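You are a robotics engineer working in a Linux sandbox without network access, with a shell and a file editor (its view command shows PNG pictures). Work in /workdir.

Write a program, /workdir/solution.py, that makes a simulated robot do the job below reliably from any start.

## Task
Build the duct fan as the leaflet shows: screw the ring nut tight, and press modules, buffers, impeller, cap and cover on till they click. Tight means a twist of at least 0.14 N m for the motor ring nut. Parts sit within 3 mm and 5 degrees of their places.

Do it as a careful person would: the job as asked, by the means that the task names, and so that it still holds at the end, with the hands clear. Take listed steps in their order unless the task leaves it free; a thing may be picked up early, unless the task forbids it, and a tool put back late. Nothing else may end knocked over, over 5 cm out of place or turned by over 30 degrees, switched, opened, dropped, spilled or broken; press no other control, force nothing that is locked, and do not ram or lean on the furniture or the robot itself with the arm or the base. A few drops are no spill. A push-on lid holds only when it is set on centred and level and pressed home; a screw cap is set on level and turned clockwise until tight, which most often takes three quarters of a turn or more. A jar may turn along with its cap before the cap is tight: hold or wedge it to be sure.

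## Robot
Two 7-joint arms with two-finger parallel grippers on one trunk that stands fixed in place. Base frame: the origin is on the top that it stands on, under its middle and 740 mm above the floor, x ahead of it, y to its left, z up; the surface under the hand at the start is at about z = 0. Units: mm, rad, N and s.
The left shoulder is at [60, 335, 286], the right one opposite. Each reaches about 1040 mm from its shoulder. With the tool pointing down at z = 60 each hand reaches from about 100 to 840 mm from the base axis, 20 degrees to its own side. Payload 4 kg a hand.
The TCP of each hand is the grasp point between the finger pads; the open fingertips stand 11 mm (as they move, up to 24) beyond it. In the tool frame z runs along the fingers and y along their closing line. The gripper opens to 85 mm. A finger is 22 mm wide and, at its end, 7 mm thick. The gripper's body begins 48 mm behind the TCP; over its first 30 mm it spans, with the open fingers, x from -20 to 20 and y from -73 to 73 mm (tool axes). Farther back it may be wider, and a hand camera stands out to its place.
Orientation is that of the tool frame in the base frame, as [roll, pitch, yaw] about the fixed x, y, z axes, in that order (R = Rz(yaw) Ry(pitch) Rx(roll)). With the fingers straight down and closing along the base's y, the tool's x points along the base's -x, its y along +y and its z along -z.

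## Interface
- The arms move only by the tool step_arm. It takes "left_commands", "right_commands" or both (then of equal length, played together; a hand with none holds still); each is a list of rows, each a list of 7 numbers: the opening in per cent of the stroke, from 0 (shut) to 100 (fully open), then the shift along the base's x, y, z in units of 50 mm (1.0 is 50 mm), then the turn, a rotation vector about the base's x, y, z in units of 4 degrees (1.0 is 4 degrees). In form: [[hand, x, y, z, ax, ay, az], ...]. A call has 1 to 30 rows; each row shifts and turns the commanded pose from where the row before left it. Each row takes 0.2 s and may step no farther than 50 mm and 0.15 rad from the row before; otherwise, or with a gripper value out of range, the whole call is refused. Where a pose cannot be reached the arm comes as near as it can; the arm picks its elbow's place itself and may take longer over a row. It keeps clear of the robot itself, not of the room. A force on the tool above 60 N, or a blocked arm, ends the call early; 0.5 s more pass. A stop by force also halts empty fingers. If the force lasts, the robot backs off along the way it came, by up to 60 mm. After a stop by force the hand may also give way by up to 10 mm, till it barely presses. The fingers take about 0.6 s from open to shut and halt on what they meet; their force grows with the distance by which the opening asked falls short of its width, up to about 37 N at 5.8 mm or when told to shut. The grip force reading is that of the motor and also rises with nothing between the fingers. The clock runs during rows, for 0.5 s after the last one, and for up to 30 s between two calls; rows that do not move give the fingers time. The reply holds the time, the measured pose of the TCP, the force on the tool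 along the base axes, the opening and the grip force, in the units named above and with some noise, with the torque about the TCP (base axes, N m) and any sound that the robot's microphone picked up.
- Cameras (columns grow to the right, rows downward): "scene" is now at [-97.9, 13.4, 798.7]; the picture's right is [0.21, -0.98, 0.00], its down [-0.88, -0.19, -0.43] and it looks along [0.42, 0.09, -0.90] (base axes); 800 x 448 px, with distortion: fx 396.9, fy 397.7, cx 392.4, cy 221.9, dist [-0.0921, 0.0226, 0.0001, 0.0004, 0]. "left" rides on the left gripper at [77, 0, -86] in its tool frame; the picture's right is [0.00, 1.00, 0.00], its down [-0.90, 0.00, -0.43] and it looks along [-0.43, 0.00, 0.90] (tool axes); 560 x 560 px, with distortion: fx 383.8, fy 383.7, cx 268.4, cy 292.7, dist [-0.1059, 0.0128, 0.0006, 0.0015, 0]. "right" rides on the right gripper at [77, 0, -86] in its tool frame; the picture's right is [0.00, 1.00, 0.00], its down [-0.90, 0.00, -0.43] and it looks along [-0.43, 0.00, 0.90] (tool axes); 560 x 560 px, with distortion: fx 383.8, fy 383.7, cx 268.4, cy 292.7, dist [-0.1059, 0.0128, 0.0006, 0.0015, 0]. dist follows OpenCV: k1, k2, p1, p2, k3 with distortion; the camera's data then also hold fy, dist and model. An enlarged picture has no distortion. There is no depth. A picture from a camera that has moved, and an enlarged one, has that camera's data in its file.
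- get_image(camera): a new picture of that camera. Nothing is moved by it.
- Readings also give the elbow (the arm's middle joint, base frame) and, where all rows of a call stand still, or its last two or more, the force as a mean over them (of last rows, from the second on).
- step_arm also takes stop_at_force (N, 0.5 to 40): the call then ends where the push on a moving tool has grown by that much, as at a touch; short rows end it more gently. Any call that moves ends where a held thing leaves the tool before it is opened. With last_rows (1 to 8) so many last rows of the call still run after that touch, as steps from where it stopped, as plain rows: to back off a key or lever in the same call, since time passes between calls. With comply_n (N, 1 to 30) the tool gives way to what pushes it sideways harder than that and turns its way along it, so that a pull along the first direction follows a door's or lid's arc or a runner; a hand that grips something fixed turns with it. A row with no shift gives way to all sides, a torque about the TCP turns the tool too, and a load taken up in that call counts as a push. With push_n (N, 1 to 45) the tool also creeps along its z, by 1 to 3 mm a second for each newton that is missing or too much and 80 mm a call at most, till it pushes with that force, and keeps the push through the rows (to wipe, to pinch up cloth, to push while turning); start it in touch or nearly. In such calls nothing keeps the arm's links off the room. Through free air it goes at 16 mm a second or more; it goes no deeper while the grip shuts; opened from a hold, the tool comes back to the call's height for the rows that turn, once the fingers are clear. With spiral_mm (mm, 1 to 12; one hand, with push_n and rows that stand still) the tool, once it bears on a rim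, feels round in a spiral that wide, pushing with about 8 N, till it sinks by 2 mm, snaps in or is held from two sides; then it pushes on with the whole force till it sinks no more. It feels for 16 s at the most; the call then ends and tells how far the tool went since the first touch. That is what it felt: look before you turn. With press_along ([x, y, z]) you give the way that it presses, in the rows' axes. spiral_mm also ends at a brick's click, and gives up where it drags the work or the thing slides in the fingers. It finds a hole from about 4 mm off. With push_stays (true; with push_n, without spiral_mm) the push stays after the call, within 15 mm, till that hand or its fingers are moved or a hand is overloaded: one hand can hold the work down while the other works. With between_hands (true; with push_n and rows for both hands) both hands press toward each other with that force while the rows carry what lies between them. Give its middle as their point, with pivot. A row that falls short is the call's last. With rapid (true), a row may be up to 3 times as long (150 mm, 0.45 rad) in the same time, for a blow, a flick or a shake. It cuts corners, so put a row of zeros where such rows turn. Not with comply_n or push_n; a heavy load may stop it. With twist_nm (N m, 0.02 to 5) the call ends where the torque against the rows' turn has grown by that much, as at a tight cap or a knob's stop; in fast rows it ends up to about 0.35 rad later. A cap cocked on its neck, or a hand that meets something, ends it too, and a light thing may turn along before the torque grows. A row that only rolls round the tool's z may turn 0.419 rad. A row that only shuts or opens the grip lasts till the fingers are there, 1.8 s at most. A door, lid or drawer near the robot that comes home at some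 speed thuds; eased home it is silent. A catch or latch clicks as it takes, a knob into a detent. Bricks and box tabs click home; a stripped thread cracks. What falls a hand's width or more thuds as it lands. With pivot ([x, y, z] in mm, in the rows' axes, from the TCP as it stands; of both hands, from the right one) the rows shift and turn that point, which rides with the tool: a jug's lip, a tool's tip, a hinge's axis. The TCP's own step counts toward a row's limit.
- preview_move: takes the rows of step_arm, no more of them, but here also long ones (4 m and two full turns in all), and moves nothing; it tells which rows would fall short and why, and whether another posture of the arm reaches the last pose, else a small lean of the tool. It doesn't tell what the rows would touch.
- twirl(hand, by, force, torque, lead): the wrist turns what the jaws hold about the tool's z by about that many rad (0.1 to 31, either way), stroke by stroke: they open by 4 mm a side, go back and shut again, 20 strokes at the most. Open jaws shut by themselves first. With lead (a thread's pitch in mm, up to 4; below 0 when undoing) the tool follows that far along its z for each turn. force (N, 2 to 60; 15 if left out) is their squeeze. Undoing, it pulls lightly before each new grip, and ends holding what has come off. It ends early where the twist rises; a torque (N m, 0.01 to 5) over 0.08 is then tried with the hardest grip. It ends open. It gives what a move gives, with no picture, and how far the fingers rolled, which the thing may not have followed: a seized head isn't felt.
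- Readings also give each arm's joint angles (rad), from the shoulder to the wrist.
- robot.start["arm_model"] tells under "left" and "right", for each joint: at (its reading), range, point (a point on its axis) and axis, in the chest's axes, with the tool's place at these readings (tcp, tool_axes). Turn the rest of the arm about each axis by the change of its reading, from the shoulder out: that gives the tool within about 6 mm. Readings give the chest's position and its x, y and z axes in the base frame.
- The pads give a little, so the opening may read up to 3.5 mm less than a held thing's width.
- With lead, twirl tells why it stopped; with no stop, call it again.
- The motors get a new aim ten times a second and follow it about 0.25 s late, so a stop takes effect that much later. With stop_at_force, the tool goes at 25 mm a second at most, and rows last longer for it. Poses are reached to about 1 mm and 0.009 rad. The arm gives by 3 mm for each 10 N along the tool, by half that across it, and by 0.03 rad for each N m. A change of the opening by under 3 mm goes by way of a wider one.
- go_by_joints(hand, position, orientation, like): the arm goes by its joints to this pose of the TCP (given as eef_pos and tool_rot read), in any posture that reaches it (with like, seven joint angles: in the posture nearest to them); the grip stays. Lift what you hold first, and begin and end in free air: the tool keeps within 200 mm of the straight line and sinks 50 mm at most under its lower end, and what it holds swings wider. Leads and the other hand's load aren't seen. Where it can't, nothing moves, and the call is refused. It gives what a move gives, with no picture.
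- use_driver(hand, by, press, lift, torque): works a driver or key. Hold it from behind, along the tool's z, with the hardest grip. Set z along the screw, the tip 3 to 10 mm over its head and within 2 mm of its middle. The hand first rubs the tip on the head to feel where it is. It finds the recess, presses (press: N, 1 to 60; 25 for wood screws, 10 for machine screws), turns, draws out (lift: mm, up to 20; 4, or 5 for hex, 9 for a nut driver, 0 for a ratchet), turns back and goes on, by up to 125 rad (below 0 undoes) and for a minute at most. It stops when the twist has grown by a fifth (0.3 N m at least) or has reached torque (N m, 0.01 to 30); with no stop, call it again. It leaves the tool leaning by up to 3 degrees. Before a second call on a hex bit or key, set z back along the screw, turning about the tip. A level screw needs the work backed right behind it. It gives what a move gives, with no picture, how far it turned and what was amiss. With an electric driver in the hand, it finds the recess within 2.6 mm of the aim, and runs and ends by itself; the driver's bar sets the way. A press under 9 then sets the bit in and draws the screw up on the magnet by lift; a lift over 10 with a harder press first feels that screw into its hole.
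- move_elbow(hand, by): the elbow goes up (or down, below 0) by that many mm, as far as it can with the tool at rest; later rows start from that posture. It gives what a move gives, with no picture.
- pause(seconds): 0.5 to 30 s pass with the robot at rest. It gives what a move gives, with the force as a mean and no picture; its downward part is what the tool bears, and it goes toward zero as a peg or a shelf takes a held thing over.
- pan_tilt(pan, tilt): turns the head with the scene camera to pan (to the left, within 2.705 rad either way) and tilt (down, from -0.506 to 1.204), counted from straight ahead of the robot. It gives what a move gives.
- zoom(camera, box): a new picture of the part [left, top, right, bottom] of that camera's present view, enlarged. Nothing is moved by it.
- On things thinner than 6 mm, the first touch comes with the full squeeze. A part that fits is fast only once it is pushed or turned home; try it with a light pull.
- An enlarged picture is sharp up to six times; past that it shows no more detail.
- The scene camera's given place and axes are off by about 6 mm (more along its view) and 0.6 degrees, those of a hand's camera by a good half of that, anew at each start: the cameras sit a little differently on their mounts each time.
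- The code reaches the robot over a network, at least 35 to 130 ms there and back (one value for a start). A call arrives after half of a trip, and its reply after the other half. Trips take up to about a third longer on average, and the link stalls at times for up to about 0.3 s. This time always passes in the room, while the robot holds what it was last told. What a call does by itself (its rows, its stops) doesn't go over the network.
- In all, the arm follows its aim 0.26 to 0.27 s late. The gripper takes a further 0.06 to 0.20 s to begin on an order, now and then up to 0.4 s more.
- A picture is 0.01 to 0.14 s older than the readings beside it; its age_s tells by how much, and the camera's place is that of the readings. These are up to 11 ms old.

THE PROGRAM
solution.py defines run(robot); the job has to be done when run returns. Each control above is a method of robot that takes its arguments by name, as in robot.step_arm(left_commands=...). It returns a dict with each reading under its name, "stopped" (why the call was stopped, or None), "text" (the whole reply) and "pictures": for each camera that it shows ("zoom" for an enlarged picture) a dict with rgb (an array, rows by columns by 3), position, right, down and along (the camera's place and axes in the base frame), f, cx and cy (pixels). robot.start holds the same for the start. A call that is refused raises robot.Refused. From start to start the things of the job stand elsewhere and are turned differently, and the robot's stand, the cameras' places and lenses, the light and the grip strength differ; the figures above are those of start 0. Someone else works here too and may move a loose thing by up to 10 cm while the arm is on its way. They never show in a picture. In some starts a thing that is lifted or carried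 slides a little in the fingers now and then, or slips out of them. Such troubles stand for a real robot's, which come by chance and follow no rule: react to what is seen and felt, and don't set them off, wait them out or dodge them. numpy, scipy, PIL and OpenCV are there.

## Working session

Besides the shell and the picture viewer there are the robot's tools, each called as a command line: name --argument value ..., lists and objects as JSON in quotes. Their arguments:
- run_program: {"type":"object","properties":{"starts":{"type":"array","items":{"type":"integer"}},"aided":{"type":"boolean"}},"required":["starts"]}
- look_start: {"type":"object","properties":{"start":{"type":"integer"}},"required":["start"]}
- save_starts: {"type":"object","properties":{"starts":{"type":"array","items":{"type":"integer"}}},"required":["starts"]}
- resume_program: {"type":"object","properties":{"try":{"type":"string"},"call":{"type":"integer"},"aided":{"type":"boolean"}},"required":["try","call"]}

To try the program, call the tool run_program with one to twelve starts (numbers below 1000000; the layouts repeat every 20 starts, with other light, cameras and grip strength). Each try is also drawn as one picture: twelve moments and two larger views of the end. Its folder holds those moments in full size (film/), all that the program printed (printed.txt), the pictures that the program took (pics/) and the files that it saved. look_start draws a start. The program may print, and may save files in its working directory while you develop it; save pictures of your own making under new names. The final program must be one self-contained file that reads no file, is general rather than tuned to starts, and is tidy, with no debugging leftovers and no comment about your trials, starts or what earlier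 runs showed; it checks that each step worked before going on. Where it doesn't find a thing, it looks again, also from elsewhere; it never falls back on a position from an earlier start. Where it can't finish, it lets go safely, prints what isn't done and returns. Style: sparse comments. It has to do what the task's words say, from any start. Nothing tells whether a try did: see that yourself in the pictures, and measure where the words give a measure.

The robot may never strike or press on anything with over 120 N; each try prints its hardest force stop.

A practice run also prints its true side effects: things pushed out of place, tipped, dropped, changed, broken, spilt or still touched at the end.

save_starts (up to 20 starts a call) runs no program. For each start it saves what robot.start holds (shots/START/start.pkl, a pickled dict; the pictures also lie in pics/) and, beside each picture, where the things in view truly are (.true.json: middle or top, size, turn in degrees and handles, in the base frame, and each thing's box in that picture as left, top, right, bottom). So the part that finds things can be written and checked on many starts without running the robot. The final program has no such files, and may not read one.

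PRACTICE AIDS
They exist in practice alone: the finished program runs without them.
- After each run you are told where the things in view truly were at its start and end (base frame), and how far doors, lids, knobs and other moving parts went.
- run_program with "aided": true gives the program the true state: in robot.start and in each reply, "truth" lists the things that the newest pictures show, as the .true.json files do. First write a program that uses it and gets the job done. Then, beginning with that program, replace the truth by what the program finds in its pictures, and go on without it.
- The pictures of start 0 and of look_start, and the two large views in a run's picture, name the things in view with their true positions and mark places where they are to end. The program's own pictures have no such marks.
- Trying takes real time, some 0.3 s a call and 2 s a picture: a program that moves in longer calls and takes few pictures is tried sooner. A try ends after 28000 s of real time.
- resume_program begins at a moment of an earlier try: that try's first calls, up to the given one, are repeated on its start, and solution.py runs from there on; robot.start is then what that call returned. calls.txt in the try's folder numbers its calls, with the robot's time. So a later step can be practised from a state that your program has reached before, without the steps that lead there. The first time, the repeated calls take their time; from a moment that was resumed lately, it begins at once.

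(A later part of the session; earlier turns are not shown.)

```bash
cd /workdir && cat src/d_arm.py
```

```text
# ---------------------------------------------------------------- the robot

class Chain:
    """Kinematics of an arm with its elbow up."""

    def __init__(self, model, chest):
        self.zero, self.limits = np.array(model['at']), np.array(model['range'])
        self.points, self.axes = np.array(model['point']) + chest, unit(np.array(model['axis'], float))
        self.tool = from_axes(np.add(model['tcp'], chest), model['tool_axes'])
        self.shoulder = self.points[1]
        self.upper, self.fore, self.hand = length(np.diff([*self.points[1::2], place(self.tool)], axis=0))

    def forward(self, angles):
        """The tool poses, and the points and axes of the joints."""
        pose, points, axes = np.tile(np.eye(4), (len(angles), 1, 1)), [], []
        for point, axis, angle in zip(self.points, self.axes, (angles - self.zero).T):
            points.append(carry(pose, point[None])[:, 0])
            axes.append(pose[:, :3, :3] @ axis)
            pose = pose @ frame(point, np.outer(angle, axis)) @ frame(-point)
        return pose @ self.tool, np.stack(points, 1), np.stack(axes, 1)

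    def inverse(self, poses):
        """The joint angles, and how far they stay from their limits (below 0 when out of reach)."""
        wrist = place(poses) - self.hand * poses[:, :3, 2]
        span = wrist - self.shoulder
        far = length(span)
        q = np.zeros((len(poses), 7))
        q[:, 0] = np.arctan2(span[:, 1], span[:, 0]) * self.axes[0, 2]
        q[:, 3] = np.arccos(np.clip((far ** 2 - self.upper ** 2 - self.fore ** 2) / (2 * self.upper * self.fore),
                                    -0.95, 0.98))
        q[:, 1] = np.arccos(span[:, 2] / far) - np.arcsin(np.clip(self.fore * np.sin(q[:, 3]) / far, -1, 1))
        q[:, 5] = 1
        used = [0, 1, 3]
        for _ in range(4):
            _, points, axes = self.forward(q)
            rates = np.cross(axes[:, used], points[:, 5:6] - points[:, used])
            step = np.linalg.solve(rates @ rates.transpose(0, 2, 1) + 100 * np.eye(3),
                                   rates @ (wrist - points[:, 5])[..., None])
            q[:, used] += np.clip(step[..., 0], -0.5, 0.5)
        for joint, column in (4, 2), (5, 2), (6, 0):
            now, points, axes = self.forward(q)
            q[:, joint] += angle_about(axes[:, joint], now[:, :3, column], poses[:, :3, column])
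        return q, np.where(length(points[:, 5] - wrist) < 3, self.margin(q), -1)

    def follow(self, angles, poses, steps=6):
        """The same for going straight on to the poses, which the robot does with the least motion of its joints."""
        q = angles.copy()
        for remaining in range(steps, 0, -1):
            now, points, axes = self.forward(q)
            rates = np.concatenate([np.cross(axes, place(now)[:, None] - points) / 300, axes], 2)
            way = np.c_[(place(poses) - place(now)) / 300, rotation_of(poses @ inv(now))] / remaining
            q += (rates @ np.linalg.solve(rates.transpose(0, 2, 1) @ rates + 1e-4 * np.eye(6), way[..., None]))[..., 0]
        return q, np.where(length(place(self.forward(q)[0]) - place(poses)) < 6, self.margin(q), -1)

    def margin(self, angles):
        return (np.minimum(angles - self.limits[:, 0], self.limits[:, 1] - angles) - [0, 0, 0, 0, 0, 0, 0.2]).min(1)


class Link:
    """The robot and its latest readings; `latched` tells whether the last latch heard took or let go."""

    def __init__(self, robot):
        self.robot, self.state, self.latched = robot, dict(robot.start), False

    def call(self, name, **arguments):
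        try:
            reply = getattr(self.robot, name)(**arguments)
        except self.robot.Refused as refusal:
            raise Blocked(f'{name} was refused: {refusal}') from None
        self.state.update(reply)
        for sound in re.findall('snap|click|pop', ' '.join(re.findall('heard:.*', reply['text']))):
            self.latched = sound != 'pop'
        return reply


class Camera:
    def __init__(self, link, name):
        self.link, self.name = link, name
        self.lens = link.state['pictures'][name]
        self.pose = camera_pose(self.lens)
        self.offset = self.correction = np.eye(4)

    def zoom(self, points):
        """An enlarged picture of the points. `pose` is where the robot says that the camera is."""
        height, width = self.lens['rgb'].shape[:2]
        seen = carry(inv(self.offset @ self.pose @ self.correction), points)
        flat = np.clip(seen[:, :2] / np.maximum(seen[:, 2:], 1), -1.3, 1.3)
        pixels = flat * (1 + self.lens['dist'][0] * dot(flat, flat))[:, None] * self.lens['f']
        pixels += self.lens['cx'], self.lens['cy']
        size = np.array([width, height])
        half = size / 2 * np.clip((np.ptp(pixels, axis=0) / size).max(), 1 / 6, 1)
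        middle = np.clip((pixels.min(0) + pixels.max(0)) / 2, half, size - half)
        box = np.r_[middle - half, middle + half].round().astype(int).tolist()
        picture = self.link.call('zoom', camera=self.name, box=box)['pictures']['zoom']
        self.pose = camera_pose(picture)
        return View(picture['rgb'], self.offset @ self.pose @ self.correction, picture['f'],
                    (picture['cx'], picture['cy']))


class Arm:
    def __init__(self, link, side, world):
        self.link, self.side, self.world = link, side, world
        self.chain = Chain(link.state['arm_model'][side], np.array(link.state['chest position']))
        self.camera = Camera(link, side)
        self.pose = self.aim = self.measured()
        self.mount = inv(self.pose) @ self.camera.pose
        self.asked = 85.0
        self.load = None
        self.housing = None

    def read(self, name):
        return np.array(self.link.state[f'{self.side}_{name}'], float)

    def measured(self):
        return frame(self.read('eef_pos'), Rotation.from_euler('xyz', self.read('tool_rot')).as_rotvec())

    def move(self, aim, name, **arguments):
        """Makes a call that should leave the commanded pose at `aim`; tells whether it ran to its end."""
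        stopped = self.link.call(name, **arguments)['stopped']
        self.pose = self.measured()
        astray = length(place(self.pose) - place(aim)) > 3 or length(rotation_of(self.pose @ inv(aim))) > 0.04
        self.aim = self.pose if stopped or astray or 'push_n' in arguments else aim
        if self.load and (self.read('opening') < max(2, self.load.width - 5) or 'left the tool' in str(stopped)):
            self.world.lose(self)
            raise Trouble('the part is not between the fingers')
        return not stopped

    @property
    def opening(self):
        return float(np.clip(self.read('opening').round(), 0, 85))

    def outline(self):
        """Points on the hand and on what it holds, in the tool frame."""
        points = [hand(self.opening).corners]
        if self.load:
            points.append(carry(self.load.pose, self.load.kind.shape.corners))
        return np.vstack(points)

    def body(self):
        """The arm as it stands now, as things."""
        joints = self.chain.forward(self.read('joint angles')[None])[1][0]
        ends = [joints[1] * [1, 1, 0], *joints[1::2], place(self.pose) - 190 * self.pose[:3, 2]]
        links = [(Shape(Solid(52, -35, length(end - start) + 35)), pointing(start, end - start))
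                 for start, end in zip(ends, ends[1:])]
        return links + [(hand(self.opening), self.pose)]

    def obstacles(self, *without):
        return self.world.obstacles(self, without)

    def room_for_links(self, angles):
        points = self.chain.forward(angles)[1]
        along = np.linspace(points[:, 3], points[:, 5], 5, axis=1)
        along = np.concatenate([along, (points[:, 1:2] + points[:, 3:4]) / 2], axis=1)
        return clearance(self.world.tall(self), along, 100.0).min(1) - 52

    def assess(self, poses, *onward):
        """Joint angles for the poses, and a cost of being there and going straight on; infinite where the arm can't."""
        states = [self.chain.inverse(poses)]
        for further in onward:
            states.append(self.chain.follow(states[-1][0], further))
        cost = 0
        for angles, margin in states:
            room = self.room_for_links(angles)
            strain = 8 * np.maximum(0.4 - margin, 0) + np.maximum(25 - room, 0) / 10
            cost += np.where((margin > 0.03) & (room > 5), strain, np.inf)
        return states[0][0], cost

    def effort(self, angles):
        return abs(angles - self.read('joint angles')).max(1)

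    def play(self, steps, **options):
        """Runs rows of (shift, turn); tells whether they ran to their end."""
        for batch in np.split(np.array(steps, float), range(30, len(steps), 30)):
            rows = np.c_[np.full(len(batch), min(self.asked / 0.85, 100)), batch / np.repeat([50, 4 * DEG], 3)]
            way = batch.sum(0)
            aim = frame(place(self.aim) + way[:3], way[3:]) @ frame(turn=rotation_of(self.aim))
            if not self.move(aim, 'step_arm', **{f'{self.side}_commands': rows.tolist()}, **options):
                return False
        return True

    def way_to(self, pose):
        return np.r_[place(pose) - place(self.aim), rotation_of(pose @ inv(self.aim))]

    def glide(self, pose):
        way = self.way_to(pose)
        t = np.linspace(0, 1, 1 + int(np.ceil(max(2, length(way[:3]) / 22, length(way[3:]) / 0.075))))
        return self.play(np.outer(np.diff(t ** 3 * (10 - 15 * t + 6 * t * t)), way))

    def feel(self, pose, force, step=4.0):
        """Moves slowly towards the pose; tells whether it got there without a touch."""
        way = self.way_to(pose)
        count = int(np.ceil(max(1, length(way[:3]) / step, length(way[3:]) / 0.04)))
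        return self.play([way / count] * count, stop_at_force=force)

    def rest(self, rows, **options):
        return self.play(np.zeros((rows, 6)), **options)

    def open(self, width):
        width = min(width, 85.0)
        if width != self.asked:
            self.asked = width
            self.rest(1)

    def twirl(self, by, **options):
        """Turns the held thing along its thread; gives how far, and whether it then resisted."""
        self.move(self.aim, 'twirl', hand=self.side, by=by, lead=1.5 * np.sign(by), **options)
        self.aim, self.asked = self.pose, self.opening if by > 0 else 0
        return abs(self.link.state['fingers rolled']), 'twist' in str(self.link.state['stopped'])

    def rise(self, height=CLUTTER + 15):
        """Goes straight up till the hand and its load are above a height."""
        missing = height - carry(self.pose, self.outline())[:, 2].min()
        if missing > 3 and not self.glide(raised(self.aim, missing)):
            raise Trouble('the hand was stopped on its way up')

    def travel(self, goal):
        """Goes through free air to the pose, rising or drawing the arm in where the direct way is blocked."""
        start, here = self.read('joint angles'), self.pose
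        end = self.chain.inverse(goal[None])[0][0]
        drawn_in = self.chain.forward(np.array([(q[0], 0.15, 0, 1.7, 0, np.pi - 1.85, q[6]) for q in (start, end)]))[0]
        stops = np.array([here, raised(here, 90), *drawn_in, raised(goal, 90), goal])
        angles, cost = self.assess(stops)
        angles[0] = start
        points, things = self.outline(), self.obstacles()

        @lru_cache(None)
        def room_on(first, second):
            path = np.linspace(angles[first], angles[second], 24)
            swept = carry(self.chain.forward(path)[0], points)
            room = np.minimum(clearance(things, swept).min(1), self.room_for_links(path))
            lowest = swept[..., 2].min(1)
            if np.isinf(cost[second]) or lowest.min() < min(CLUTTER + 10, lowest[0], lowest[-1]) - 12:
                return -np.inf
            return np.inf if room.min() > room[0] - 1 and room[-1] > 5 else room.min()

        routes = [[0, *by_way_of, 5] for count in range(5) for by_way_of in combinations(range(1, 5), count)]
        route = next((route for margin in (20, 10, 2) for route in routes
                      if all(room_on(*leg) > margin for leg in zip(route, route[1:]))), None)
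        if route is None:
            raise Blocked('there is no free way')
        for stop, like in zip(stops[route][1:], angles[route][1:]):
            if not self.move(stop, 'go_by_joints', hand=self.side, position=place(stop).tolist(), like=like.tolist(),
                             orientation=Rotation.from_matrix(stop[:3, :3]).as_euler('xyz').tolist()):
                raise Trouble(f'the {self.side} arm was stopped on its way')

    def zoom(self, points):
        self.camera.pose = self.pose @ self.mount
        view = self.camera.zoom(points)
        self.pose = self.camera.pose @ inv(self.mount)
        view.screens = [(fingers(self.opening), self.pose)]
        return view

    def zoom_on(self, shape, pose, margin):
        return self.zoom(np.vstack([carry(pose, shape.corners) + shift for shift in outline(float(margin), 4)[0]]))

    def approach(self, target, radius, earlier=(), distance=205, turned=0.0, slant=(0, 35 * DEG)):
        """Aims the camera at a ball round the target, from a side that the earlier views have not shown.

        The camera is also `turned` at least that far from each of them; `slant` bounds the
        angle between its line of sight and the vertical.
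        """
        distance = max(distance, 3.3 * radius)
        aside = max(0.0, 0.5 - np.arcsin(radius / distance))
        aims = unit(np.array([(np.tan(a), -0.23, 1) for a in (-aside, 0, aside)]))
        aims = np.vstack([aims * distance * far for far in (1, 1.3, 1.7)])
        leans = frame(turn=np.array([0 * X, X, -X, Y, -Y, 1.7 * X, -1.7 * X]) * 20 * DEG)
        level = frame(target, Z * angle_about(Z, Y, self.pose[:3, 1]))
        cameras = products(level, spins(12), leans, DOWN, frame(turn=rotation_of(self.mount)), frame(-aims))
        poses, sight = cameras @ inv(self.mount), place(cameras) - target
        angles, cost = self.assess(poses)
        cost += 0.7 * self.effort(angles) + 0.8 * lean(poses @ DOWN) + 3 * (length(sight) / distance - 1)
        cost += 10 * abs(angle_between(sight, Z) - np.clip(angle_between(sight, Z), *slant))
        for view in earlier:
            cost += 12 * np.maximum(33 * DEG - angle_between(sight, view.eye - target), 0)
            cost += 3 * np.maximum(turned - length(rotation_of(inv(view.pose) @ cameras)), 0)
        best = np.argsort(cost)[:250]
        poses, sight, cost = poses[best], sight[best], cost[best]
        things, body = self.obstacles(), carry(poses, self.outline())
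        cost[(clearance(things, body).min(1) < 15) | (body[..., 2].min(1) < CLUTTER)] = np.inf
        around = target + outline(0.6 * radius, 6)[0]
        lines = around[:, None] + unit(sight)[:, None, None] * np.arange(radius, distance, 8)[:, None]
        cost += 4 * (clearance(things, lines, 2.0).min(2) < 0).mean(1)
        self.first_way(poses, cost)
        self.link.call('pause', seconds=0.5)
        return self

    def first_way(self, poses, cost):
        """Travels to the cheapest of the poses that it can get to, and gives its index."""
        for index in np.argsort(cost)[:12]:
            if not np.isfinite(cost[index]):
                break
            try:
                self.travel(poses[index])
                return index
            except Blocked:
                continue
        raise Blocked(f'the {self.side} arm cannot get there')

    def park(self):
        if length(place(self.pose) - place(self.world.home(self))) > 30:
            self.rise()
            poses = self.world.home(self) @ spins(12)
            angles, cost = self.assess(poses)
            self.first_way(poses, cost + abs(angles[:, 6]) / 2 + self.effort(angles))
```

```bash
cd /workdir && cat src/e_world.py
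```

```text
# ---------------------------------------------------------------- the workplace

@dataclass(eq=False)
class Part:
    """Its pose is in the base frame while it lies loose, the tool's while it is held, the housing's once fitted."""
    kind: Kind
    pose: np.ndarray
    width: float = 0

    @property
    def middle(self):
        return carry(self.pose, self.kind.shape.middle)[0]


class World:
    """What is known of where things are, and the ways of finding out."""

    def __init__(self, link):
        self.link = link
        self.bench = self.housing = None
        self.loose, self.fitted = [], []
        self.last_seen = None
        self.head = Camera(link, 'scene')
        self.arms = [Arm(link, side, self) for side in ('left', 'right')]

    def other(self, arm):
        return self.arms[arm is self.arms[0]]

    def home(self, arm):
        """A resting pose out of the cameras' and the other arm's way, with the upper arm upright."""
        shoulder = arm.chain.shoulder * [1, 1, 0]
        aside = np.sign(shoulder[1]) * 420 + place(self.bench)[1]
        way = unit(np.array([330, aside, 0]) - shoulder)
        return frame(shoulder + 320 * way + 390 * Z, Z * (np.arctan2(way[1], way[0]) + np.pi)) @ DOWN

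    @property
    def pan(self):
        return about(Z, self.link.state['head pan, tilt'][0])

    def tall(self, arm):
        """What the links of the arm could meet, with the other arm parked."""
        other = self.other(arm)
        tool = place(self.home(other))
        columns = Shape(Solid(50, 0, 760, at=other.chain.shoulder[:2]), Solid(50, 0, 340, at=arm.chain.shoulder[:2]),
                        Solid(100, tool[2] - 30, 760, at=tool[:2]))
        return [(columns, np.eye(4)), (POLE, self.pan), (WALLS, self.bench), (LEAFLET, self.bench)]

    def assembly(self, housing):
        return [(HOUSING, housing)] + [(part.kind.shape, housing @ part.pose) for part in self.fitted]

    def scenery(self, without=()):
        """What stands on the table."""
        loose = [(part.kind.shape, part.pose) for part in self.loose if part not in without]
        return [(POLE_FOOT, self.pan), (CRADLE, self.bench), *self.assembly(self.housing), *loose]

    def obstacles(self, arm, without=()):
        return self.tall(arm) + [(BENCH, self.bench)] + self.scenery(without)

    def free_seats(self, kind):
        taken = [place(part.pose) for part in self.fitted if part.kind is kind]
        return [seat for seat in kind.seats if all(length(place(seat) - spot) > 5 for spot in taken)]

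    def missing(self, kind):
        return len(self.free_seats(kind)) - sum(part.kind is kind for part in self.loose)

    def lose(self, arm):
        """Takes the load to have fallen straight down."""
        kind, pose = arm.load.kind, arm.pose @ arm.load.pose
        self.last_seen, arm.load = carry(pose, kind.shape.middle)[0], None
        over_housing = abs(carry(inv(self.housing), self.last_seen)[0, :2]).max() < 86
        under = np.r_[self.last_seen[:2], kind.entry if over_housing else floor_at(self.bench, self.last_seen[None])]
        self.loose.append(Part(kind, resting(kind.shape, pose, under)))

    def turn_head(self, pan):
        self.link.call('pan_tilt', pan=pan, tilt=1.15)
        self.head.pose = camera_pose(self.link.call('get_image', camera='scene')['pictures']['scene'])

    def call_on(self, arm, spot):
        """Takes the other arm, and the head's bracket if it is near the spot, out of the way."""
        self.other(arm).park()
        bearing = np.arctan2(spot[1], spot[0])
        pan = bearing - np.sign(bearing if abs(bearing) > 0.3 else -arm.chain.shoulder[1]) * np.pi / 2
        if length(spot[:2]) < 190 and abs(pan - self.link.state['head pan, tilt'][0]) > 0.3:
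            arm.park()
            self.link.call('pan_tilt', pan=pan, tilt=1.15)

    def find_housing(self):
        for pan in 0.0, 0.4, -0.4:
            self.turn_head(pan)
            rough = find_housing(self.head.zoom(ball(330 * X, 450)))
            view = self.head.zoom(ball(place(rough) + PLATE_TOP * Z, 135))
            found = search(HOUSING, products(rough, about(Z, np.array([-1.5, 0, 1.5]) * DEG)), [view], 12, 2, LEVEL, 1)[0]
            if found.support > 0.35:
                self.bench = self.housing = level_with(view, found.pose)
                return
        raise Trouble('the housing is not found')

    def calibrate(self, arm):
        """Measures the hand camera's mount, and the housing as this arm has it."""
        plate = place(self.housing) + PLATE_TOP * Z
        self.call_on(arm, plate)
        views, sightings = [], []
        for distance, slant in 3 * [(420, (0, 0.3)), (210, (0, 0.6)), (330, (0.4, 0.7))]:
            arm.approach(plate, distance / 3.8, views[-4:], distance, 1.2, slant)
            views.append(arm.zoom(ball(plate, 110)))
            found = sight_housing(views[-1], self.housing)
            if found.support > 0.45:
                sightings.append((views[-1], found.pose))
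            if len(sightings) == 6:
                break
        if len(sightings) < 4:
            raise Trouble('the housing is not seen clearly')
        arm.camera.correction, seen = calibrate(sightings, self.housing)
        arm.camera.offset = frame(-place(seen) * Z)
        arm.housing = arm.camera.offset @ seen

    def prepare(self):
        self.find_housing()
        for arm in self.arms:
            self.calibrate(arm)
        centre = np.mean([place(arm.housing) for arm in self.arms], axis=0)
        self.head.offset = frame(centre - place(self.bench))
        self.bench = self.housing = frame(centre, rotation_of(self.arms[0].housing @ self.arms[1].housing) / 2)
        self.survey(ORDER)

    def screens(self):
        return self.scenery() + [(LEAFLET, self.bench)] + self.arms[0].body() + self.arms[1].body()

    def collect(self, views, doubted):
        """Adds the missing parts that the views show, and gives the map of what they leave unseen."""
        for view in views:
            view.screens = self.screens()
        survey = Survey(views, self.bench)
        unseen = survey.source < 0
        for kind in IMPELLER, TERMINAL, HUMIDITY, TIMER, CAP, COVER, RING, NUT, MOTOR, BUFFER:
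            for _ in range(self.missing(kind)):
                pose = survey.find(kind, [part.middle for part in doubted if part.kind is kind])
                if pose is None:
                    break
                self.loose.append(Part(kind, pose))
                survey.strike_out(kind.shape, pose)
        return survey.grid, unseen | (survey.source < 0)

    def survey(self, wanted, doubted=()):
        """Finds the loose parts anew from the head; the hands look where it cannot till the wanted ones are there."""
        for arm in self.arms:
            arm.park()
        self.turn_head(0.0)
        far, aside = place(self.bench)[:2] + [350, 0]
        tiles = [np.array([(x, aside + left + y, 0) for x in span for y in (-230, 230)])
                 for span in ((-40, 310), (270, far)) for left in (-440, 0, 440)]
        earlier, self.loose = self.loose, []
        grid, unseen = self.collect([self.head.zoom(tile) for tile in tiles], doubted)
        for part in earlier:
            if self.missing(part.kind) and all(length(part.middle - other.middle) > 25 for other in self.loose):
                self.loose.insert(0, part)
        likely = np.exp(-(length(grid - place(self.bench)) / 420) ** 2) * (grid[..., 0] > 20)
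        if self.last_seen is not None:
            likely += 2 * np.exp(-(length((grid - self.last_seen)[..., :2]) / 150) ** 2)
        solid = [(LEAFLET, self.bench), *self.scenery(), self.arms[0].body()[0], self.arms[1].body()[0]]
        likely *= np.where(unseen, 1, 0.05) * (clearance(solid, grid, 5.0) > 4)
        likely *= length((grid - place(self.bench))[..., :2]) > 86
        for _ in range(10):
            if not any(map(self.missing, wanted)):
                return
            spot = grid.reshape(-1, 3)[np.argmax(cv2.GaussianBlur(likely, (0, 0), 15) * (likely > 0))]
            likely *= np.where(length(grid - spot) < 40, 0.2, 1)
            try:
                view = self.with_nearer_arm(spot, lambda arm: arm.approach(spot, 45, (), 330).zoom(ball(spot, 200)))
            except Blocked:
                continue
            likely *= np.where(self.collect([view], doubted)[1], 1, 0.02)

    def with_nearer_arm(self, spot, action):
        def awkwardness(arm):
            far = length((spot - arm.chain.shoulder)[:2])
            return abs(far - 380) + 3 * max(150 - far, 0)

        first, second = sorted(self.arms, key=awkwardness)
        try:
            self.call_on(first, spot)
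            return action(first)
        except Blocked:
            self.call_on(second, spot)
            return action(second)

    def look_at(self, part):
        return self.with_nearer_arm(part.middle, lambda arm: self.inspect(part, arm))

    def inspect(self, part, arm):
        """Measures the part's pose from close by; tells whether it is there."""
        kind, views, radius = part.kind, [], min(part.kind.shape.radius + 18, 125)
        pose = part.pose
        for slant in (0, 0.6), (0, 0.6), (0.6, 1.0), (0.6, 1.0):
            middle = carry(pose, kind.shape.middle)[0]
            views.append(arm.approach(middle, radius, views, slant=slant).zoom(ball(middle, radius)))
            views[-1].screens += self.scenery([part])
            if len(views) % 2:
                continue
            under = np.r_[middle[:2], carry(pose, kind.shape.corners)[:, 2].min()]
            found = recognise(kind, under, views, 18, 0.6)[0]
            self.dbg = found, views  # DEV
            if found.support < 0.25:
                return False
            pose = found.pose
            if found.support > 0.48 and (lean(pose) < 25 * DEG or kind.reversible):
                break
        if found.support > 0.38:
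            part.pose = self.settled(kind, pose)
        return found.support > 0.38

    def settled(self, kind, pose):
        """The pose, right way up if it may be, and exactly flat and on the floor if it is nearly so."""
        shape = kind.shape
        if kind.reversible and lean(pose) > np.pi / 2:
            pose = pose @ turned_over(shape)
        if not kind.folds and lean(pose) > 3 * DEG:
            pose = pose @ about(Z, angle_about(pose[:3, 2], pose[:3, 1], np.cross(Z, pose[:3, 2])))
        faces = np.vstack([pose[:3, :3].T, -pose[:3, :3].T])
        up = faces[np.argmax(faces[:, 2])]
        middle, corners = carry(pose, shape.middle), carry(pose, shape.corners)
        foot = corners[corners[:, 2].argmin()]
        floor = floor_at(self.bench, middle if angle_between(up, Z) < 3 * DEG else foot[None])[0]
        if abs(foot[2] - floor) > 5:
            return pose
        if angle_between(up, Z) < 3 * DEG:
            pose = inv(pointing((0, 0, 0), up)) @ pose
        return resting(shape, pose, np.r_[middle[0, :2], floor])

    def measure_housing(self, arm, screens=()):
        """Refits the housing in a picture from where the hand is; tells whether that worked."""
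        view = arm.zoom_on(HOUSING, arm.housing, 3)
        view.screens += [*self.assembly(arm.housing)[1:], *screens]
        found = search(HOUSING, arm.housing[None], [view], 3, 1, np.array([2, 2, 0.3, 0.001, 0.001, 0.01]), 0.4)[0]
        self.dbg = found, [view]  # DEV
        if found.support > 0.36 and found.evidence > 10:
            arm.housing = found.pose
            self.housing = frame(place(found.pose) * [1, 1, 0], rotation_of(found.pose) * Z)
            return True
        return False

    def remeasure(self, arm):
        self.call_on(arm, place(self.housing))
        arm.approach(place(self.housing) + PLATE_TOP * Z, 50, (), 190, slant=(0.2, 0.4))
        self.measure_housing(arm)
```

```bash
cd /workdir && cat src/f_plan.py
```

```text
# ---------------------------------------------------------------- choosing how to hold and where to put

PLAY = 8  # the fingers open by this much more than a part's width to leave it
STEEPEST = 68 * DEG


@dataclass
class Grasp:
    arm: Arm
    pose: np.ndarray
    held: np.ndarray
    width: float
    opening: float
    cost: float


@lru_cache(None)
def holds(kind):
    """For each grip: its width, and the tool poses in the part's frame that hold it well, with their costs."""
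    result = []
    tilts = np.r_[0, np.outer([8, 16, 24, 32, 45, 60, 75, 90, 105, 120, 135, 150, 165], [-1, 1]).ravel(), 180]
    for grip in kind.grip, *kind.spare_grips:
        end = tip(grip.width)
        slides = np.array([(aside, 0, deeper) for deeper in (0, -2, -4, -6, 2) for aside in (0, -3, 3, -6, 6)])
        poses = products(grip.turns[0], frame(grip.centre), about(Y, tilts * DEG), DOWN,
                         frame(slides + (grip.depth - end) * Z))
        pads = np.array([[(x, side * (grip.width / 2 - 0.7), end - z) for x in range(-10, 11, 2) for z in range(1, 26, 2)]
                         for side in (-1, 1)])
        touch = np.min([(kind.shape.distance(carry(poses, pad)) < 0.2).sum(1) for pad in pads], axis=0)
        cost = 2 * np.maximum(1 - touch / touch[0], 0) + np.tile(0.08 * length(slides), len(tilts))
        good = (touch > 0.4 * touch[0]) & (gap(hand(grip.width + PLAY), poses, [(kind.shape, np.eye(4))]) > 1.5)
        cost += 0.5 * (grip is not kind.grip)
        turns = grip.turns @ inv(grip.turns[0])
        result.append((grip.width, products(turns, poses[good]), np.tile(cost[good], len(turns))))
    return result


def rests(kind, tools, width, margin=1.4):
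    """How a part may be set down by tools that hold it: upright, on either side, upside down; with their costs."""
    closing = unit(tools[:, :3, 1] * [1, 1, 0])
    turns = frame(turn=np.array([0, 0.5, -0.5, 1])[:, None, None] * np.pi * closing)
    lying = resting(kind.shape, turns, np.zeros(3))
    leans = lean(lying @ tools @ DOWN)
    possible = (leans < STEEPEST) & (carry(lying @ tools, hand(width).corners)[..., 2].min(-1) > margin)
    side = 8 if kind.may_lie else np.inf
    return lying, np.where(possible, np.array([0, side, side, 30])[:, None] + 2.5 * leans ** 4, np.inf)


def aligned(kind, held, width):
    """Whether the hand holds the part from straight above, as fitting it needs."""
    return (width == kind.grip.width) & (lean(held @ DOWN) < 5 * DEG)


def crowding(room, least):
    return np.where(room > least, 0.25 * np.maximum(least + 9 - room, 0), np.inf)


def lift_for(poses, points, height=CLUTTER + 15):
    return np.maximum(height - carry(poses, points)[..., 2].min(-1), 30)


def seatings(arm, kind, held):
    """The part's possible poses in the housing, the tool poses for them, and their costs."""
    targets = products(arm.world.free_seats(kind), spins(kind.folds if kind.keyed else 24))
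    poses = arm.housing @ targets @ inv(held)
    angles, cost = arm.assess(raised(poses, 75), poses)
    cost += 0.2 * arm.effort(angles)
    inward = (place(arm.housing) - place(poses)) * [1, 1, 0]
    cost -= dot(poses[:, :3, 0], inward) / 100
    things = arm.world.assembly(arm.housing) + arm.world.tall(arm)
    room = np.minimum(*(gap(hand(kind.grip.width + more), poses, things) for more in (0, PLAY)))
    return targets, poses, cost + crowding(room, -0.3) / 2


def best_grasp(world, part, avoid):
    """The grasp that leads to fitting the part soonest, if any. `avoid` holds those that failed."""
    kind, best = part.kind, None
    ways_up = [part.pose]
    if kind.reversible and lean(part.pose) > 70 * DEG:
        ways_up.append(part.pose @ turned_over(kind.shape))
    for way_up, (width, tools, quality) in product(ways_up, holds(kind)):
        poses = way_up @ tools
        easy = (lean(poses @ DOWN) < STEEPEST) & (abs(poses[:, 2, 1]) < 0.5)
        for opening in width, width + PLAY:
            easy[easy] = clearance([(BENCH, world.bench)], carry(poses[easy], hand(opening).corners)).min(1) > 1.2
        if not easy.any():
            continue
        poses, held, base = poses[easy], inv(tools[easy]), quality[easy]
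        base += 1.5 * lean(poses @ DOWN) ** 2 + 4 * abs(poses[:, 2, 1])
        relay = 6 + rests(kind, tools[easy], width)[1].min(0)
        for arm in world.arms:
            angles, cost = arm.assess(raised(poses, lift_for(poses, hand(width).corners)), poses)
            for failed in avoid:
                if failed.arm is arm and length(place(failed.pose) - part.middle) < kind.shape.radius + 40:
                    cost += 3 * np.exp(-(length(rotation_of(poses @ inv(failed.pose))) / 0.5) ** 2)
            cost += base + 0.3 * arm.effort(angles)
            cost += abs(length((part.middle - arm.chain.shoulder)[:2]) - 420) / 300
            direct = aligned(kind, held, width)
            fitting = seatings(arm, kind, held[np.where(direct, quality[easy], np.inf).argmin()])[2].min()
            cost += np.where(direct, np.minimum(relay, fitting / 3), relay)
            order = np.argsort(cost)
            for batch in np.array_split(order, 1 + len(order) // 60):
                if not cost[batch[0]] < (best.cost if best else np.inf):
                    break
                for opening, penalty in (min(max(width + 16, 22), 85), 0), (width + PLAY, 1):
                    things = world.tall(arm) + world.scenery([part])
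                    room = np.min([gap(hand(opening), raised(poses[batch], up), things) for up in (0, 25, 60, 105)], axis=0)
                    own = gap(hand(opening), poses[batch], [(kind.shape, part.pose), (BENCH, world.bench)]) > 1
                    total = np.where(own, cost[batch] + crowding(room, 1.5) + penalty, np.inf)
                    index = batch[total.argmin()]
                    if total.min() < (best.cost if best else np.inf):
                        best = Grasp(arm, poses[index], held[index], width, opening, total.min())
    return best


def halfway_up(poses, held, width):
    """How a part that is set down from the poses is taken up again: leaning halfway towards its top."""
    tool, top = poses[0, :3, :3], (poses[0] @ held)[:3, 2]
    pads = frame((tip(width) - 6) * Z)
    turn = about(Y, angle_about(tool[:, 1], tool[:, 2], 0.05 * tool[:, 2] - Z - top))
    poses = poses @ pads @ turn @ inv(pads)
    return poses if poses[0, 2, 0] > -0.1 else poses @ about(Z, np.pi)


def free_spots(arm, size):
    """The best spots on a flat floor for a thing of that radius, and their costs."""
    world = arm.world
    x, y = np.meshgrid(np.arange(100, 600, 30), place(world.bench)[1] + np.arange(-540, 541, 30))
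    spots = np.c_[x.ravel(), y.ravel(), 0 * x.ravel()].astype(float)
    spots = spots[abs(outside(BOARD.size, *(carry(inv(world.bench), spots)[:, :2] - BOARD.at).T)) > size + 6]
    spots[:, 2] = floor_at(world.bench, spots)
    room = clearance(world.tall(arm) + world.scenery(), spots + 8 * Z, size + 70) - size
    reach, other, away = (length((spots - point)[:, :2])
                          for point in (arm.chain.shoulder, world.other(arm).chain.shoulder, place(arm.pose)))
    cost = np.where(room > 8, (70 - room) / 12, np.inf) + ((reach - 430) / 150) ** 2
    cost += away / 500 + 2 * (away < 40) + 3 * (np.minimum(length(spots), other) < 230)
    best = np.argsort(cost)[:100]
    return spots[best], cost[best]


def resting_places(arm):
    """Tool poses that set the load down where it is easy to take again, and their costs."""
    kind, held = arm.load.kind, arm.load.pose
    things = arm.world.tall(arm) + arm.world.scenery()

    def strain(tools):
        angles, cost = arm.assess(raised(tools, lift_for(tools, arm.outline())), tools)
        return cost + 0.15 * arm.effort(angles) + crowding(gap(hand(arm.opening + PLAY), tools, things), 8) / 2

    lying, posture_cost = (a[:, 0] for a in rests(kind, inv(held)[None], arm.opening, -1.5))
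    for posture in np.argsort(np.minimum(posture_cost, 100 + lean(lying @ inv(held) @ DOWN))):
        flat = posture in (0, 3)
        spots, cost = free_spots(arm, length(kind.shape.corners[:, :2]).max() if flat else kind.shape.radius)
        poses = products(frame(spots), spins(12), lying[posture] @ inv(held))
        cost = np.repeat(cost, 12) + strain(poses) + np.minimum(strain(halfway_up(poses, held, arm.opening)), 10)
        if np.isfinite(cost).any():
            break
    return poses, cost
```

```bash
cd /workdir && cat src/g_job.py
```

```text
# ---------------------------------------------------------------- the job

AS_SEEN = np.array([3, 3, 0.1, 0.002, 0.002, 0.05])
IN_FINGERS = np.array([3, 1, 0.05, 0.0005, 0.0005, 0.002])
SLID = np.array([10, 1, 10, 0.0005, 0.5, 0.005])
TWIST = 0.28  # N m, twice what counts as tight


class Job:
    def __init__(self, robot):
        self.link = Link(robot)
        self.world = World(self.link)

    def locate(self, kind):
        """A loose part of the kind, measured from close by."""
        world, doubted = self.world, []
        for attempt in range(5):
            if attempt or world.missing(kind):
                world.survey([kind], doubted)
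            for part in [part for part in reversed(world.loose) if part.kind is kind][:1]:
                if world.look_at(part):
                    return part
                world.loose.remove(part)
                if attempt:
                    doubted.append(part)
                else:
                    world.last_seen = part.middle
        raise Missing(f'the {kind.name} is not found')

    def reach_for(self, part, failed):
        """Brings a hand over the part, and gives the grasp that it is ready for, if there is one."""
        for _ in range(6):
            grasp = best_grasp(self.world, part, failed)
            if grasp is None:
                return None
            if part.kind is COVER:
                self.world.remeasure(grasp.arm)
            self.world.call_on(grasp.arm, part.middle)
            grasp.arm.open(grasp.opening)
            try:
                grasp.arm.travel(raised(grasp.pose, lift_for(grasp.pose, fingers(grasp.opening).corners)))
                return grasp
            except Blocked:
                failed.append(grasp)

    def take(self, part, grasp):
        world, arm, shape = self.world, grasp.arm, part.kind.shape
        tips = fingers(grasp.opening).corners
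        close_by = lift_for(grasp.pose, tips, carry(part.pose, shape.corners)[:, 2].max() + 6)
        if not arm.feel(raised(grasp.pose, close_by), 5):
            raise Trouble('something is in the way')
        view = arm.zoom_on(shape, part.pose, 8)
        view.screens += world.scenery([part])
        found = fit(shape, part.pose, [view], np.geomspace(3, 0.8, 8), AS_SEEN)
        if found.support < 0.45:
            again = search(shape, part.pose[None], [view], 5, 1, AS_SEEN * [1, 1, 20, 10, 10, 1], 0.6)[0]
            found = again if again.support > found.support + 0.1 else found
        self.dbg = found, [view]  # DEV
        if found.support < 0.25:
            raise Trouble(f'the {part.kind.name} is no longer where it was')
        goal = found.pose @ inv(part.pose) @ grasp.pose
        part.pose = found.pose
        arm.glide(raised(goal, close_by))
        if not arm.feel(goal, 4) and length(arm.way_to(goal)[:3]) > 2.5:
            raise Trouble('the fingers met something on their way down')
        arm.open(0)
        held = frame(place(inv(arm.pose) @ goal) * [1, 0, 1]) @ grasp.held
        if not grasp.width - 3 < arm.read('opening') < grasp.width + 4:
            arm.open(grasp.opening)
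            raise Trouble(f'the fingers did not close on the {part.kind.name}')
        world.loose.remove(part)
        arm.load = Part(part.kind, held, grasp.width)

    def lift(self, arm):
        """Takes the load up unless the housing would come along; tells whether it did."""
        on_housing = carry(arm.pose @ arm.load.pose, arm.load.kind.shape.corners)[:, 2].min() > 50
        if on_housing and arm.load.kind is not MOTOR and not arm.feel(raised(arm.aim, 10), 3.2, 2):
            return False
        arm.rise()
        return True

    def measure_load(self, arm):
        """Measures how the part sits in the fingers, where it may have slid."""
        load, shape = arm.load, arm.load.kind.shape
        view = arm.zoom_on(shape, arm.pose @ load.pose, 10)
        tool, expected = arm.pose, arm.pose @ load.pose
        found = fit(shape, expected, [view], np.geomspace(3, 0.8, 9), IN_FINGERS, tool)
        pads = tool @ frame((tip(arm.opening) - 6) * Z)
        tilts = np.arange(-6, 7) * 6 * DEG if found.support < 0.4 else 0
        starts = products(pads, frame(np.outer([0, -4, 4, 8], Z)), about(Y, tilts), inv(pads) @ expected)
        slid = search(shape, starts, [view], 10, 4, SLID, 0.6, tool)[0]
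        self.dbg4 = found, slid  # DEV
        moved = inv(found.pose) @ slid.pose
        difference = max(length(place(moved)) / 2, length(rotation_of(moved)) / (2.5 * DEG)) * min(1, shape.radius / 20)
        if (found.support < 0.4 or difference > 1) and slid.support > found.support + 0.04:
            found = slid
        self.dbg = found, [view]  # DEV
        if found.support < 0.3:
            raise Trouble(f'the {load.kind.name} is not seen in the fingers')
        load.pose = inv(tool) @ found.pose

    def release(self, arm):
        """Lets go, and gives the part as it then lies."""
        part = Part(arm.load.kind, arm.pose @ arm.load.pose)
        arm.load = None
        self.world.loose.append(part)
        arm.open(arm.opening + PLAY)
        return part

    def put_aside(self, arm):
        arm.rise()
        poses, cost = resting_places(arm)
        goal = poses[arm.first_way(raised(poses, lift_for(poses, arm.outline())), cost)]
        arm.feel(raised(goal, 8), 4)
        arm.feel(raised(goal, -8), 2.5, 1.5)
        self.release(arm)
        arm.rise()

    def aim(self, arm):
        """Brings the load to just above its seat, and gives its pose there in the housing."""
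        kind = arm.load.kind
        targets, poses, cost = seatings(arm, kind, arm.load.pose)
        seat_height = place(targets)[0, 2]
        target = targets[arm.first_way(raised(poses, max(kind.entry + 15, 128) - seat_height), cost)]

        def above(height):
            return raised(arm.housing @ target @ inv(arm.load.pose), kind.entry + height - seat_height)

        arm.feel(above(16), 4)
        self.measure_load(arm)
        if kind is not COVER:
            self.world.measure_housing(arm, [(kind.shape, arm.pose @ arm.load.pose)])
        if not aligned(kind, arm.load.pose, kind.grip.width) or np.isinf(seatings(arm, kind, arm.load.pose)[2]).all():
            raise Trouble(f'the {kind.name} has slid in the fingers')
        if not arm.feel(above(4), 4, 2):
            raise Trouble('something is in the way over the seat')
        return target

    def nearest_seat(self, arm):
        """The pose in the housing that the load is stuck on its way to."""
        kind, pose = arm.load.kind, inv(arm.housing) @ arm.pose @ arm.load.pose
        for target in products(self.world.free_seats(kind), spins(kind.folds if kind.keyed else 24)):
            if length(place(pose)[:2] - place(target)[:2]) < 5 and length(rotation_of(pose @ inv(target))) < 12 * DEG:
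                return target
        raise Trouble(f'the {self.release(arm).kind.name} sticks')

    def insert(self, arm, target):
        kind, link, held = arm.load.kind, self.link, arm.load.pose
        link.latched = False

        def missing():
            return place(arm.pose @ held)[2] - place(arm.housing @ target)[2]

        def is_in():
            return link.latched or missing() < (8.5 if kind is NUT else 3)

        arm.feel(raised(arm.aim, -missing() - 3), 4, 1.5)
        if kind is NUT and not is_in():
            arm.rest(6, push_n=6)
        if not is_in():
            arm.rest(6, push_n=10, spiral_mm=3)
        if not is_in():
            if not self.lift(arm):
                self.release(arm)
            raise Trouble(f'the {kind.name} does not go in')
        if kind is NUT:
            self.screw(arm, missing)
        elif not link.latched:
            arm.rest(8, push_n=10 if kind.clicks else 5)
        felt_home = abs(missing()) < 2.5
        part = self.release(arm)
        seen_home = self.check_fit(arm, kind, target)
        for _ in range(2):
            if kind.clicks and seen_home and not link.latched:
                self.press(arm, kind, target)
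                seen_home = self.check_fit(arm, kind, target)
        if not (kind is NUT or (link.latched if kind.clicks else felt_home and seen_home)):
            raise Trouble(f'the {kind.name} is not home')
        self.world.loose.remove(part)
        self.world.fitted.append(Part(kind, target))

    def press(self, arm, kind, target):
        """Presses a part home with the fingertips."""
        top = carry(arm.housing @ target, kind.shape.corners[:, 2].max() * Z)[0]
        heading = frame(top + tip(10) * Z, Z * angle_about(Z, Y, arm.aim[:3, 1])) @ DOWN
        arm.open(10)
        arm.glide(raised(heading, 14))
        arm.feel(raised(heading, -4), 4, 2)
        for force in 15, 25, 40:
            if not self.link.latched:
                arm.rest(8, push_n=force)

    def screw(self, arm, missing):
        """Turns the nut down till it twice resists with the full twist. One that jams or does not take is undone."""
        load, arm.load, total = arm.load, None, 0
        for _ in range(4):
            rolled, resisted = arm.twirl(25, torque=TWIST)
            total += rolled
            if resisted and rolled < 1 or total > 40:
                break
        self.dbg5 = missing()  # DEV
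        tight = resisted and (total > 13 or missing() < 3)
        if not tight:
            arm.twirl(-min(total + 3, 31))
        arm.load = load
        if not tight:
            if arm.read('opening') > load.width + 4 or not self.lift(arm):
                self.release(arm)
            raise Trouble('the ring nut does not get tight')

    def check_fit(self, arm, kind, target):
        """Rises from the part, and tells whether it is seen at its seat."""
        world = self.world
        arm.rise(max(carry(target, kind.shape.corners)[:, 2].max() + 20, CLUTTER + 15))
        if kind is not COVER:
            world.measure_housing(arm, [(kind.shape, arm.housing @ target)])
        seat = arm.housing @ target
        view = arm.zoom_on(kind.shape, seat, 8)
        view.screens += world.assembly(arm.housing)
        yaws = spins(1) if kind.keyed or not kind.folds else spins(6, 2 * np.pi / kind.folds)
        found = search(kind.shape, seat @ yaws, [view], 4, 2, np.array([0.3, 0.3, 4, 0.02, 0.02, 0.3]), 0.6)[0]
        self.dbg = found, [view]  # DEV
        self.dbg3 = place(inv(seat) @ found.pose), lean(inv(seat) @ found.pose)  # DEV
        return found.support > 0.3 and length(place(found.pose) - place(seat)) < 6 and lean(found.pose) < 4 * DEG

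    def recover(self):
        """Leaves both hands empty and in free air."""
        for arm in self.world.arms:
            if arm.load:
                self.put_aside(arm)
            if arm.asked == 0:
                arm.open(arm.opening + PLAY)
            arm.rise()

    def choose(self, kind, failed):
        """Reaches for a part of the kind or, where there is no room for that, for a neighbour that is in the way."""
        world, wanted = self.world, self.locate(kind)

        def apart(part):
            return length(part.middle - wanted.middle) - part.kind.shape.radius if part is not wanted else -np.inf

        for part in sorted(world.loose, key=apart)[:3]:
            if part is wanted or apart(part) < 110 and world.look_at(part):
                grasp = self.reach_for(part, failed)
                if grasp:
                    return part, grasp
        raise Trouble(f'there is no way to take hold of the {kind.name}')

    def fit_one(self, kind):
        failed = []
        for _ in range(14):
            try:
                self.recover()
                part, grasp = self.choose(kind, failed)
                arm = grasp.arm
                failed.append(grasp)
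                self.take(part, grasp)
                failed.pop()
                if not self.lift(arm):
                    return self.insert(arm, self.nearest_seat(arm))
                self.measure_load(arm)
                if part.kind is kind and aligned(kind, arm.load.pose, grasp.width):
                    return self.insert(arm, self.aim(arm))
            except Missing:
                raise
            except (Trouble, ValueError) as trouble:
                print(f'Trying again: {trouble}.')
        raise Trouble(f'the {kind.name} could not be fitted')

    def build(self):
        self.world.prepare()
        for kind in ORDER:
            while self.world.free_seats(kind):
                self.fit_one(kind)

    def withdraw(self):
        """Sets down what is held and takes the hands away."""
        for _ in range(3 * (self.world.bench is not None)):
            try:
                self.recover()
                for arm in self.world.arms:
                    arm.park()
                return
            except Trouble as trouble:
                print(f'While withdrawing: {trouble}.')


def run(robot):
    job = Job(robot)
    try:
        job.build()
    except (Trouble, ValueError) as trouble:
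        print(f'Stopped: {trouble}.')
    job.withdraw()
    undone = [kind.name for kind in ORDER if job.world.free_seats(kind)]
    print('Not fitted: ' + ', '.join(undone) if undone else 'The fan is built.')
```

```bash
cd /workdir && for d in runs/02[4-8]_*; do n=$(grep -c 'not between the fingers' $d/log.txt); s=$(grep -c 'has slid' $d/log.txt); echo "$d slips=$n slid=$s"; done; grep -n -B3 'not between the fingers' runs/028_*/log.txt | cut -c1-260 | head -60; cat dev/tail.py | head -120
```

```text
runs/024_start41 slips=0 slid=0
runs/024_start47 slips=0 slid=0
runs/025_start3 slips= slid=
runs/025_start41 slips= slid=
runs/025_start47 slips= slid=
runs/025_start8 slips= slid=
runs/026_start47 slips= slid=
runs/026_start8 slips= slid=
runs/027_start41 slips=3 slid=0
runs/027_start47 slips=6 slid=0
runs/028_start41 slips=1 slid=0
runs/028_start42 slips=0 slid=0
runs/028_start43 slips=0 slid=0
runs/028_start45 slips=2 slid=0
runs/028_start46 slips=0 slid=0
runs/028_start48 slips=0 slid=0
runs/028_start54 slips=0 slid=0
runs/028_start55 slips=0 slid=0
runs/028_start58 slips=0 slid=0
runs/028_start59 slips=0 slid=0
runs/028_start41/log.txt-93-[  68 t= 145.9 cpu=   31]     step_arm left {'rows': '1 open 0 d [0. 0. 0.] r [0. 0. 0.]'} -> pos [521.6 109.8  84.8] F [ 0.2 -0.3  0.2] Tz 0.01 open 5.9 q3/7 0.017 0.099  
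runs/028_start41/log.txt-94-[  68 t= 145.9 cpu=   31] = taken sup 0.69 ev 86 d002_take_motor
runs/028_start41/log.txt-95-[  69 t= 147.6 cpu=   31]     step_arm left {'rows': '5 open 0 d [  0.     0.   106.09] r [-0.  0. -0.]'} -> pos [521.  109.6 191.6] F [0.6 0.2 0.5] Tz 0.01 open 0.0 q3/7 0.014 0.093  
runs/028_start41/log.txt:96:[  69 t= 147.6 cpu=   31] PRINT Trying again: the part is not between the fingers.
--
runs/028_start45/log.txt-342-[ 224 t= 536.4 cpu=   70] = load timer module sup 0.69 ev 55 d037_load_timer_module in tool [-0.56  0.28 33.99] 0.0 alt 0.69/0.69 [ 0.18  0.   -0.22] 0.1 mid [ 431.43 -530.18  127.48] lean 0.2 err [-0.57  1.82 -0.52] true tilt 0
runs/028_start45/log.txt-343-[ 224 t= 536.4 cpu=   70] AIM 
runs/028_start45/log.txt-344-[ 225 t= 540.3 cpu=   70]     go_by_joints right {'hand': 'right', 'position': '[275.  43. 162.]'} -> pos [415.6 -90.  158.6] F [-2.4  3.2  0. ] Tz 0.02 open 0.2 q3/7 -0.003 -0.885 STOP stopped (right hand): the held thing left the
runs/028_start45/log.txt:345:[ 225 t= 540.3 cpu=   70] aim TROUBLE the part is not between the fingers
runs/028_start45/log.txt:346:[ 225 t= 540.3 cpu=   70] PRINT Trying again: the part is not between the fingers.


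# ======================================================================== DEV TAIL
import time as _time, traceback as _tb, pickle as _pickle, os as _os
np.set_printoptions(precision=2, suppress=True, linewidth=200)
_LOG = open('log.txt', 'w')
_S = dict(n=0, link=None, pic=0, truth={}, t0=_time.process_time(), job=None)
_NAMES = {'motor': 'fan motor', 'ring nut': 'motor ring nut', 'impeller': 'fan impeller', 'cover': 'fan grille cover'}
KEEP = True
LIMIT = 2400


def _log(*a):
    t = _S['link'].state['time_s'] if _S['link'] else 0
    print(f"[{_S['n']:4d} t={t:6.1f} cpu={_time.process_time() - _S['t0']:5.0f}]", *a, file=_LOG, flush=True)


_fit0 = fit


def fit(shape, pose, views, *a, **k):
    r = _fit0(shape, pose, views, *a, **k)
    r.dbg = [getattr(v, 'dbg', ([], [])) for v in views]
    return r


def _draw(v):
    im = v.rgb.copy()
    for p, w in zip(*getattr(v, 'dbg', ([], []))[:2]):
        cv2.circle(im, (int(p[0] * 16), int(p[1] * 16)), 24, (255 - int(255 * w), int(255 * w), 0), -1, cv2.LINE_AA, 4)
    return im


def _save(tag, views, extra=None):
    _S['pic'] += 1
    name = f"d{_S['pic']:03d}_{tag.replace(' ', '_')}"
    cv2.imwrite(name + '.jpg', np.hstack([_draw(v) for v in views])[..., ::-1], [cv2.IMWRITE_JPEG_QUALITY, 80])
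    if KEEP:
        _S.setdefault('kept', {})[name] = dict(extra=extra, truth=_S['truth'].get('all'), views=[
            dict(rgb=cv2.imencode('.jpg', v.rgb, [cv2.IMWRITE_JPEG_QUALITY, 95])[1], pose=v.pose, f=v.f, centre=v.centre,
                 screens=[([tuple(s.__dict__.values()) for s in sh.solids], p) for sh, p in v.screens]) for v in views])
    return name


def _truth(kind, pose):
    name = _NAMES.get(kind.name, kind.name)
    mid = carry(pose, kind.shape.middle)[0]
    c = [t for t in _S['truth'].get('all') or [] if t['name'].startswith(name) and 'centre' in t]
    if not c:
        return f'mid {mid} lean {lean(pose) / DEG:.0f} (no truth)'
    t = min(c, key=lambda t: length(np.array(t['centre']) - mid))
    return f"mid {mid} lean {lean(pose) / DEG:.1f} err {mid - t['centre']} true tilt {t.get('tilt')}"


_call0 = Link.call


def _call(self, name, **a):
    _S['link'] = self
    _S['n'] += 1
    short = {k: v for k, v in a.items() if not k.endswith('commands') and k not in ('like', 'orientation')}
    side = a.get('hand') or next((k[:-9] for k in a if k.endswith('commands')), None)
    if name == 'step_arm':
        rows = np.array(a[side + '_commands'])
        short['rows'] = f"{len(rows)} open {rows[-1, 0] * .85:.0f} d {rows[:, 1:4].sum(0) * 50} r {rows[:, 4:].sum(0) * 4}"
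    if 'position' in short:
        short['position'] = str(np.round(short['position']))
    try:
        r = _call0(self, name, **a)
    except Trouble as e:
        _log('   REFUSED', name, short, e)
        raise
    if r.get('truth'):
        _S['truth']['all'] = r['truth']
    notes = [l for l in r['text'].splitlines() if not l.startswith(('left_', 'right_', 'time_s', 'chest', 'head', 'stopped in', 'hardest press', 'stops so far', 'stopped:')) and 'joints allow' not in l]
    if self.state['time_s'] > LIMIT:
        raise KeyError('out of time')
    if side:
        _log('   ', name, side, short, '-> pos', np.array(r[side + '_eef_pos']), 'F', np.array(r[side + '_force']), 'Tz', r[side + '_ft_torque'][2],
             'open', r[side + '_opening'], 'q3/7', r[side + '_joint angles'][2], r[side + '_joint angles'][6], 'STOP ' + str(r['stopped']).replace('stopped in row', '').replace('the force on the tool changed by as much as was asked', 'touch').split('; the commanded')[0] if r['stopped'] else '', ' | '.join(notes)[:300])
    else:
        _log('   ', name, short)
    return r


Link.call = _call


def _wrap(cls, name, after=None, before=None):
    f = getattr(cls, name)

    def g(self, *a, **k):
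        _log(name.upper(), before(self, *a) if before else '')
        self.dbg = None
        try:
            r = f(self, *a, **k)
        except Trouble as e:
            _log(name, 'TROUBLE', e)
            if after and getattr(self, 'dbg', None):
                try:
                    after(self, None, *a)
                except Exception:
                    pass
            raise
        if after:
            after(self, r, *a)
        return r
    setattr(cls, name, g)


def _fit(self, tag, extra=None):
    found, views = self.dbg
    for v, d in zip(views, found.dbg):
        v.dbg = d
    return f"sup {found.support:.2f} ev {found.evidence:.0f} {_save(tag, views, (found.pose, extra))}"


_wrap(World, 'find_housing', lambda s, r: _log('housing', place(s.housing)))
_wrap(World, 'calibrate', lambda s, r, arm: _log('calibrated', arm.side, place(arm.housing), rotation_of(arm.housing) / DEG, place(arm.camera.offset)[2], place(arm.camera.correction), rotation_of(arm.camera.correction) / DEG))
_wrap(World, 'survey', lambda s, r, *a: [_log('  loose', p.kind.name, _truth(p.kind, p.pose)) for p in s.loose], lambda s, w, *a: [k.name for k in w])grep: runs/025_start3/log.txt: No such file or directory
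grep: runs/025_start3/log.txt: No such file or directory
grep: runs/025_start41/log.txt: No such file or directory
grep: runs/025_start41/log.txt: No such file or directory
grep: runs/025_start47/log.txt: No such file or directory
grep: runs/025_start47/log.txt: No such file or directory
grep: runs/025_start8/log.txt: No such file or directory
grep: runs/025_start8/log.txt: No such file or directory
grep: runs/026_start47/log.txt: No such file or directory
grep: runs/026_start47/log.txt: No such file or directory
grep: runs/026_start8/log.txt: No such file or directory
grep: runs/026_start8/log.txt: No such file or directory
```

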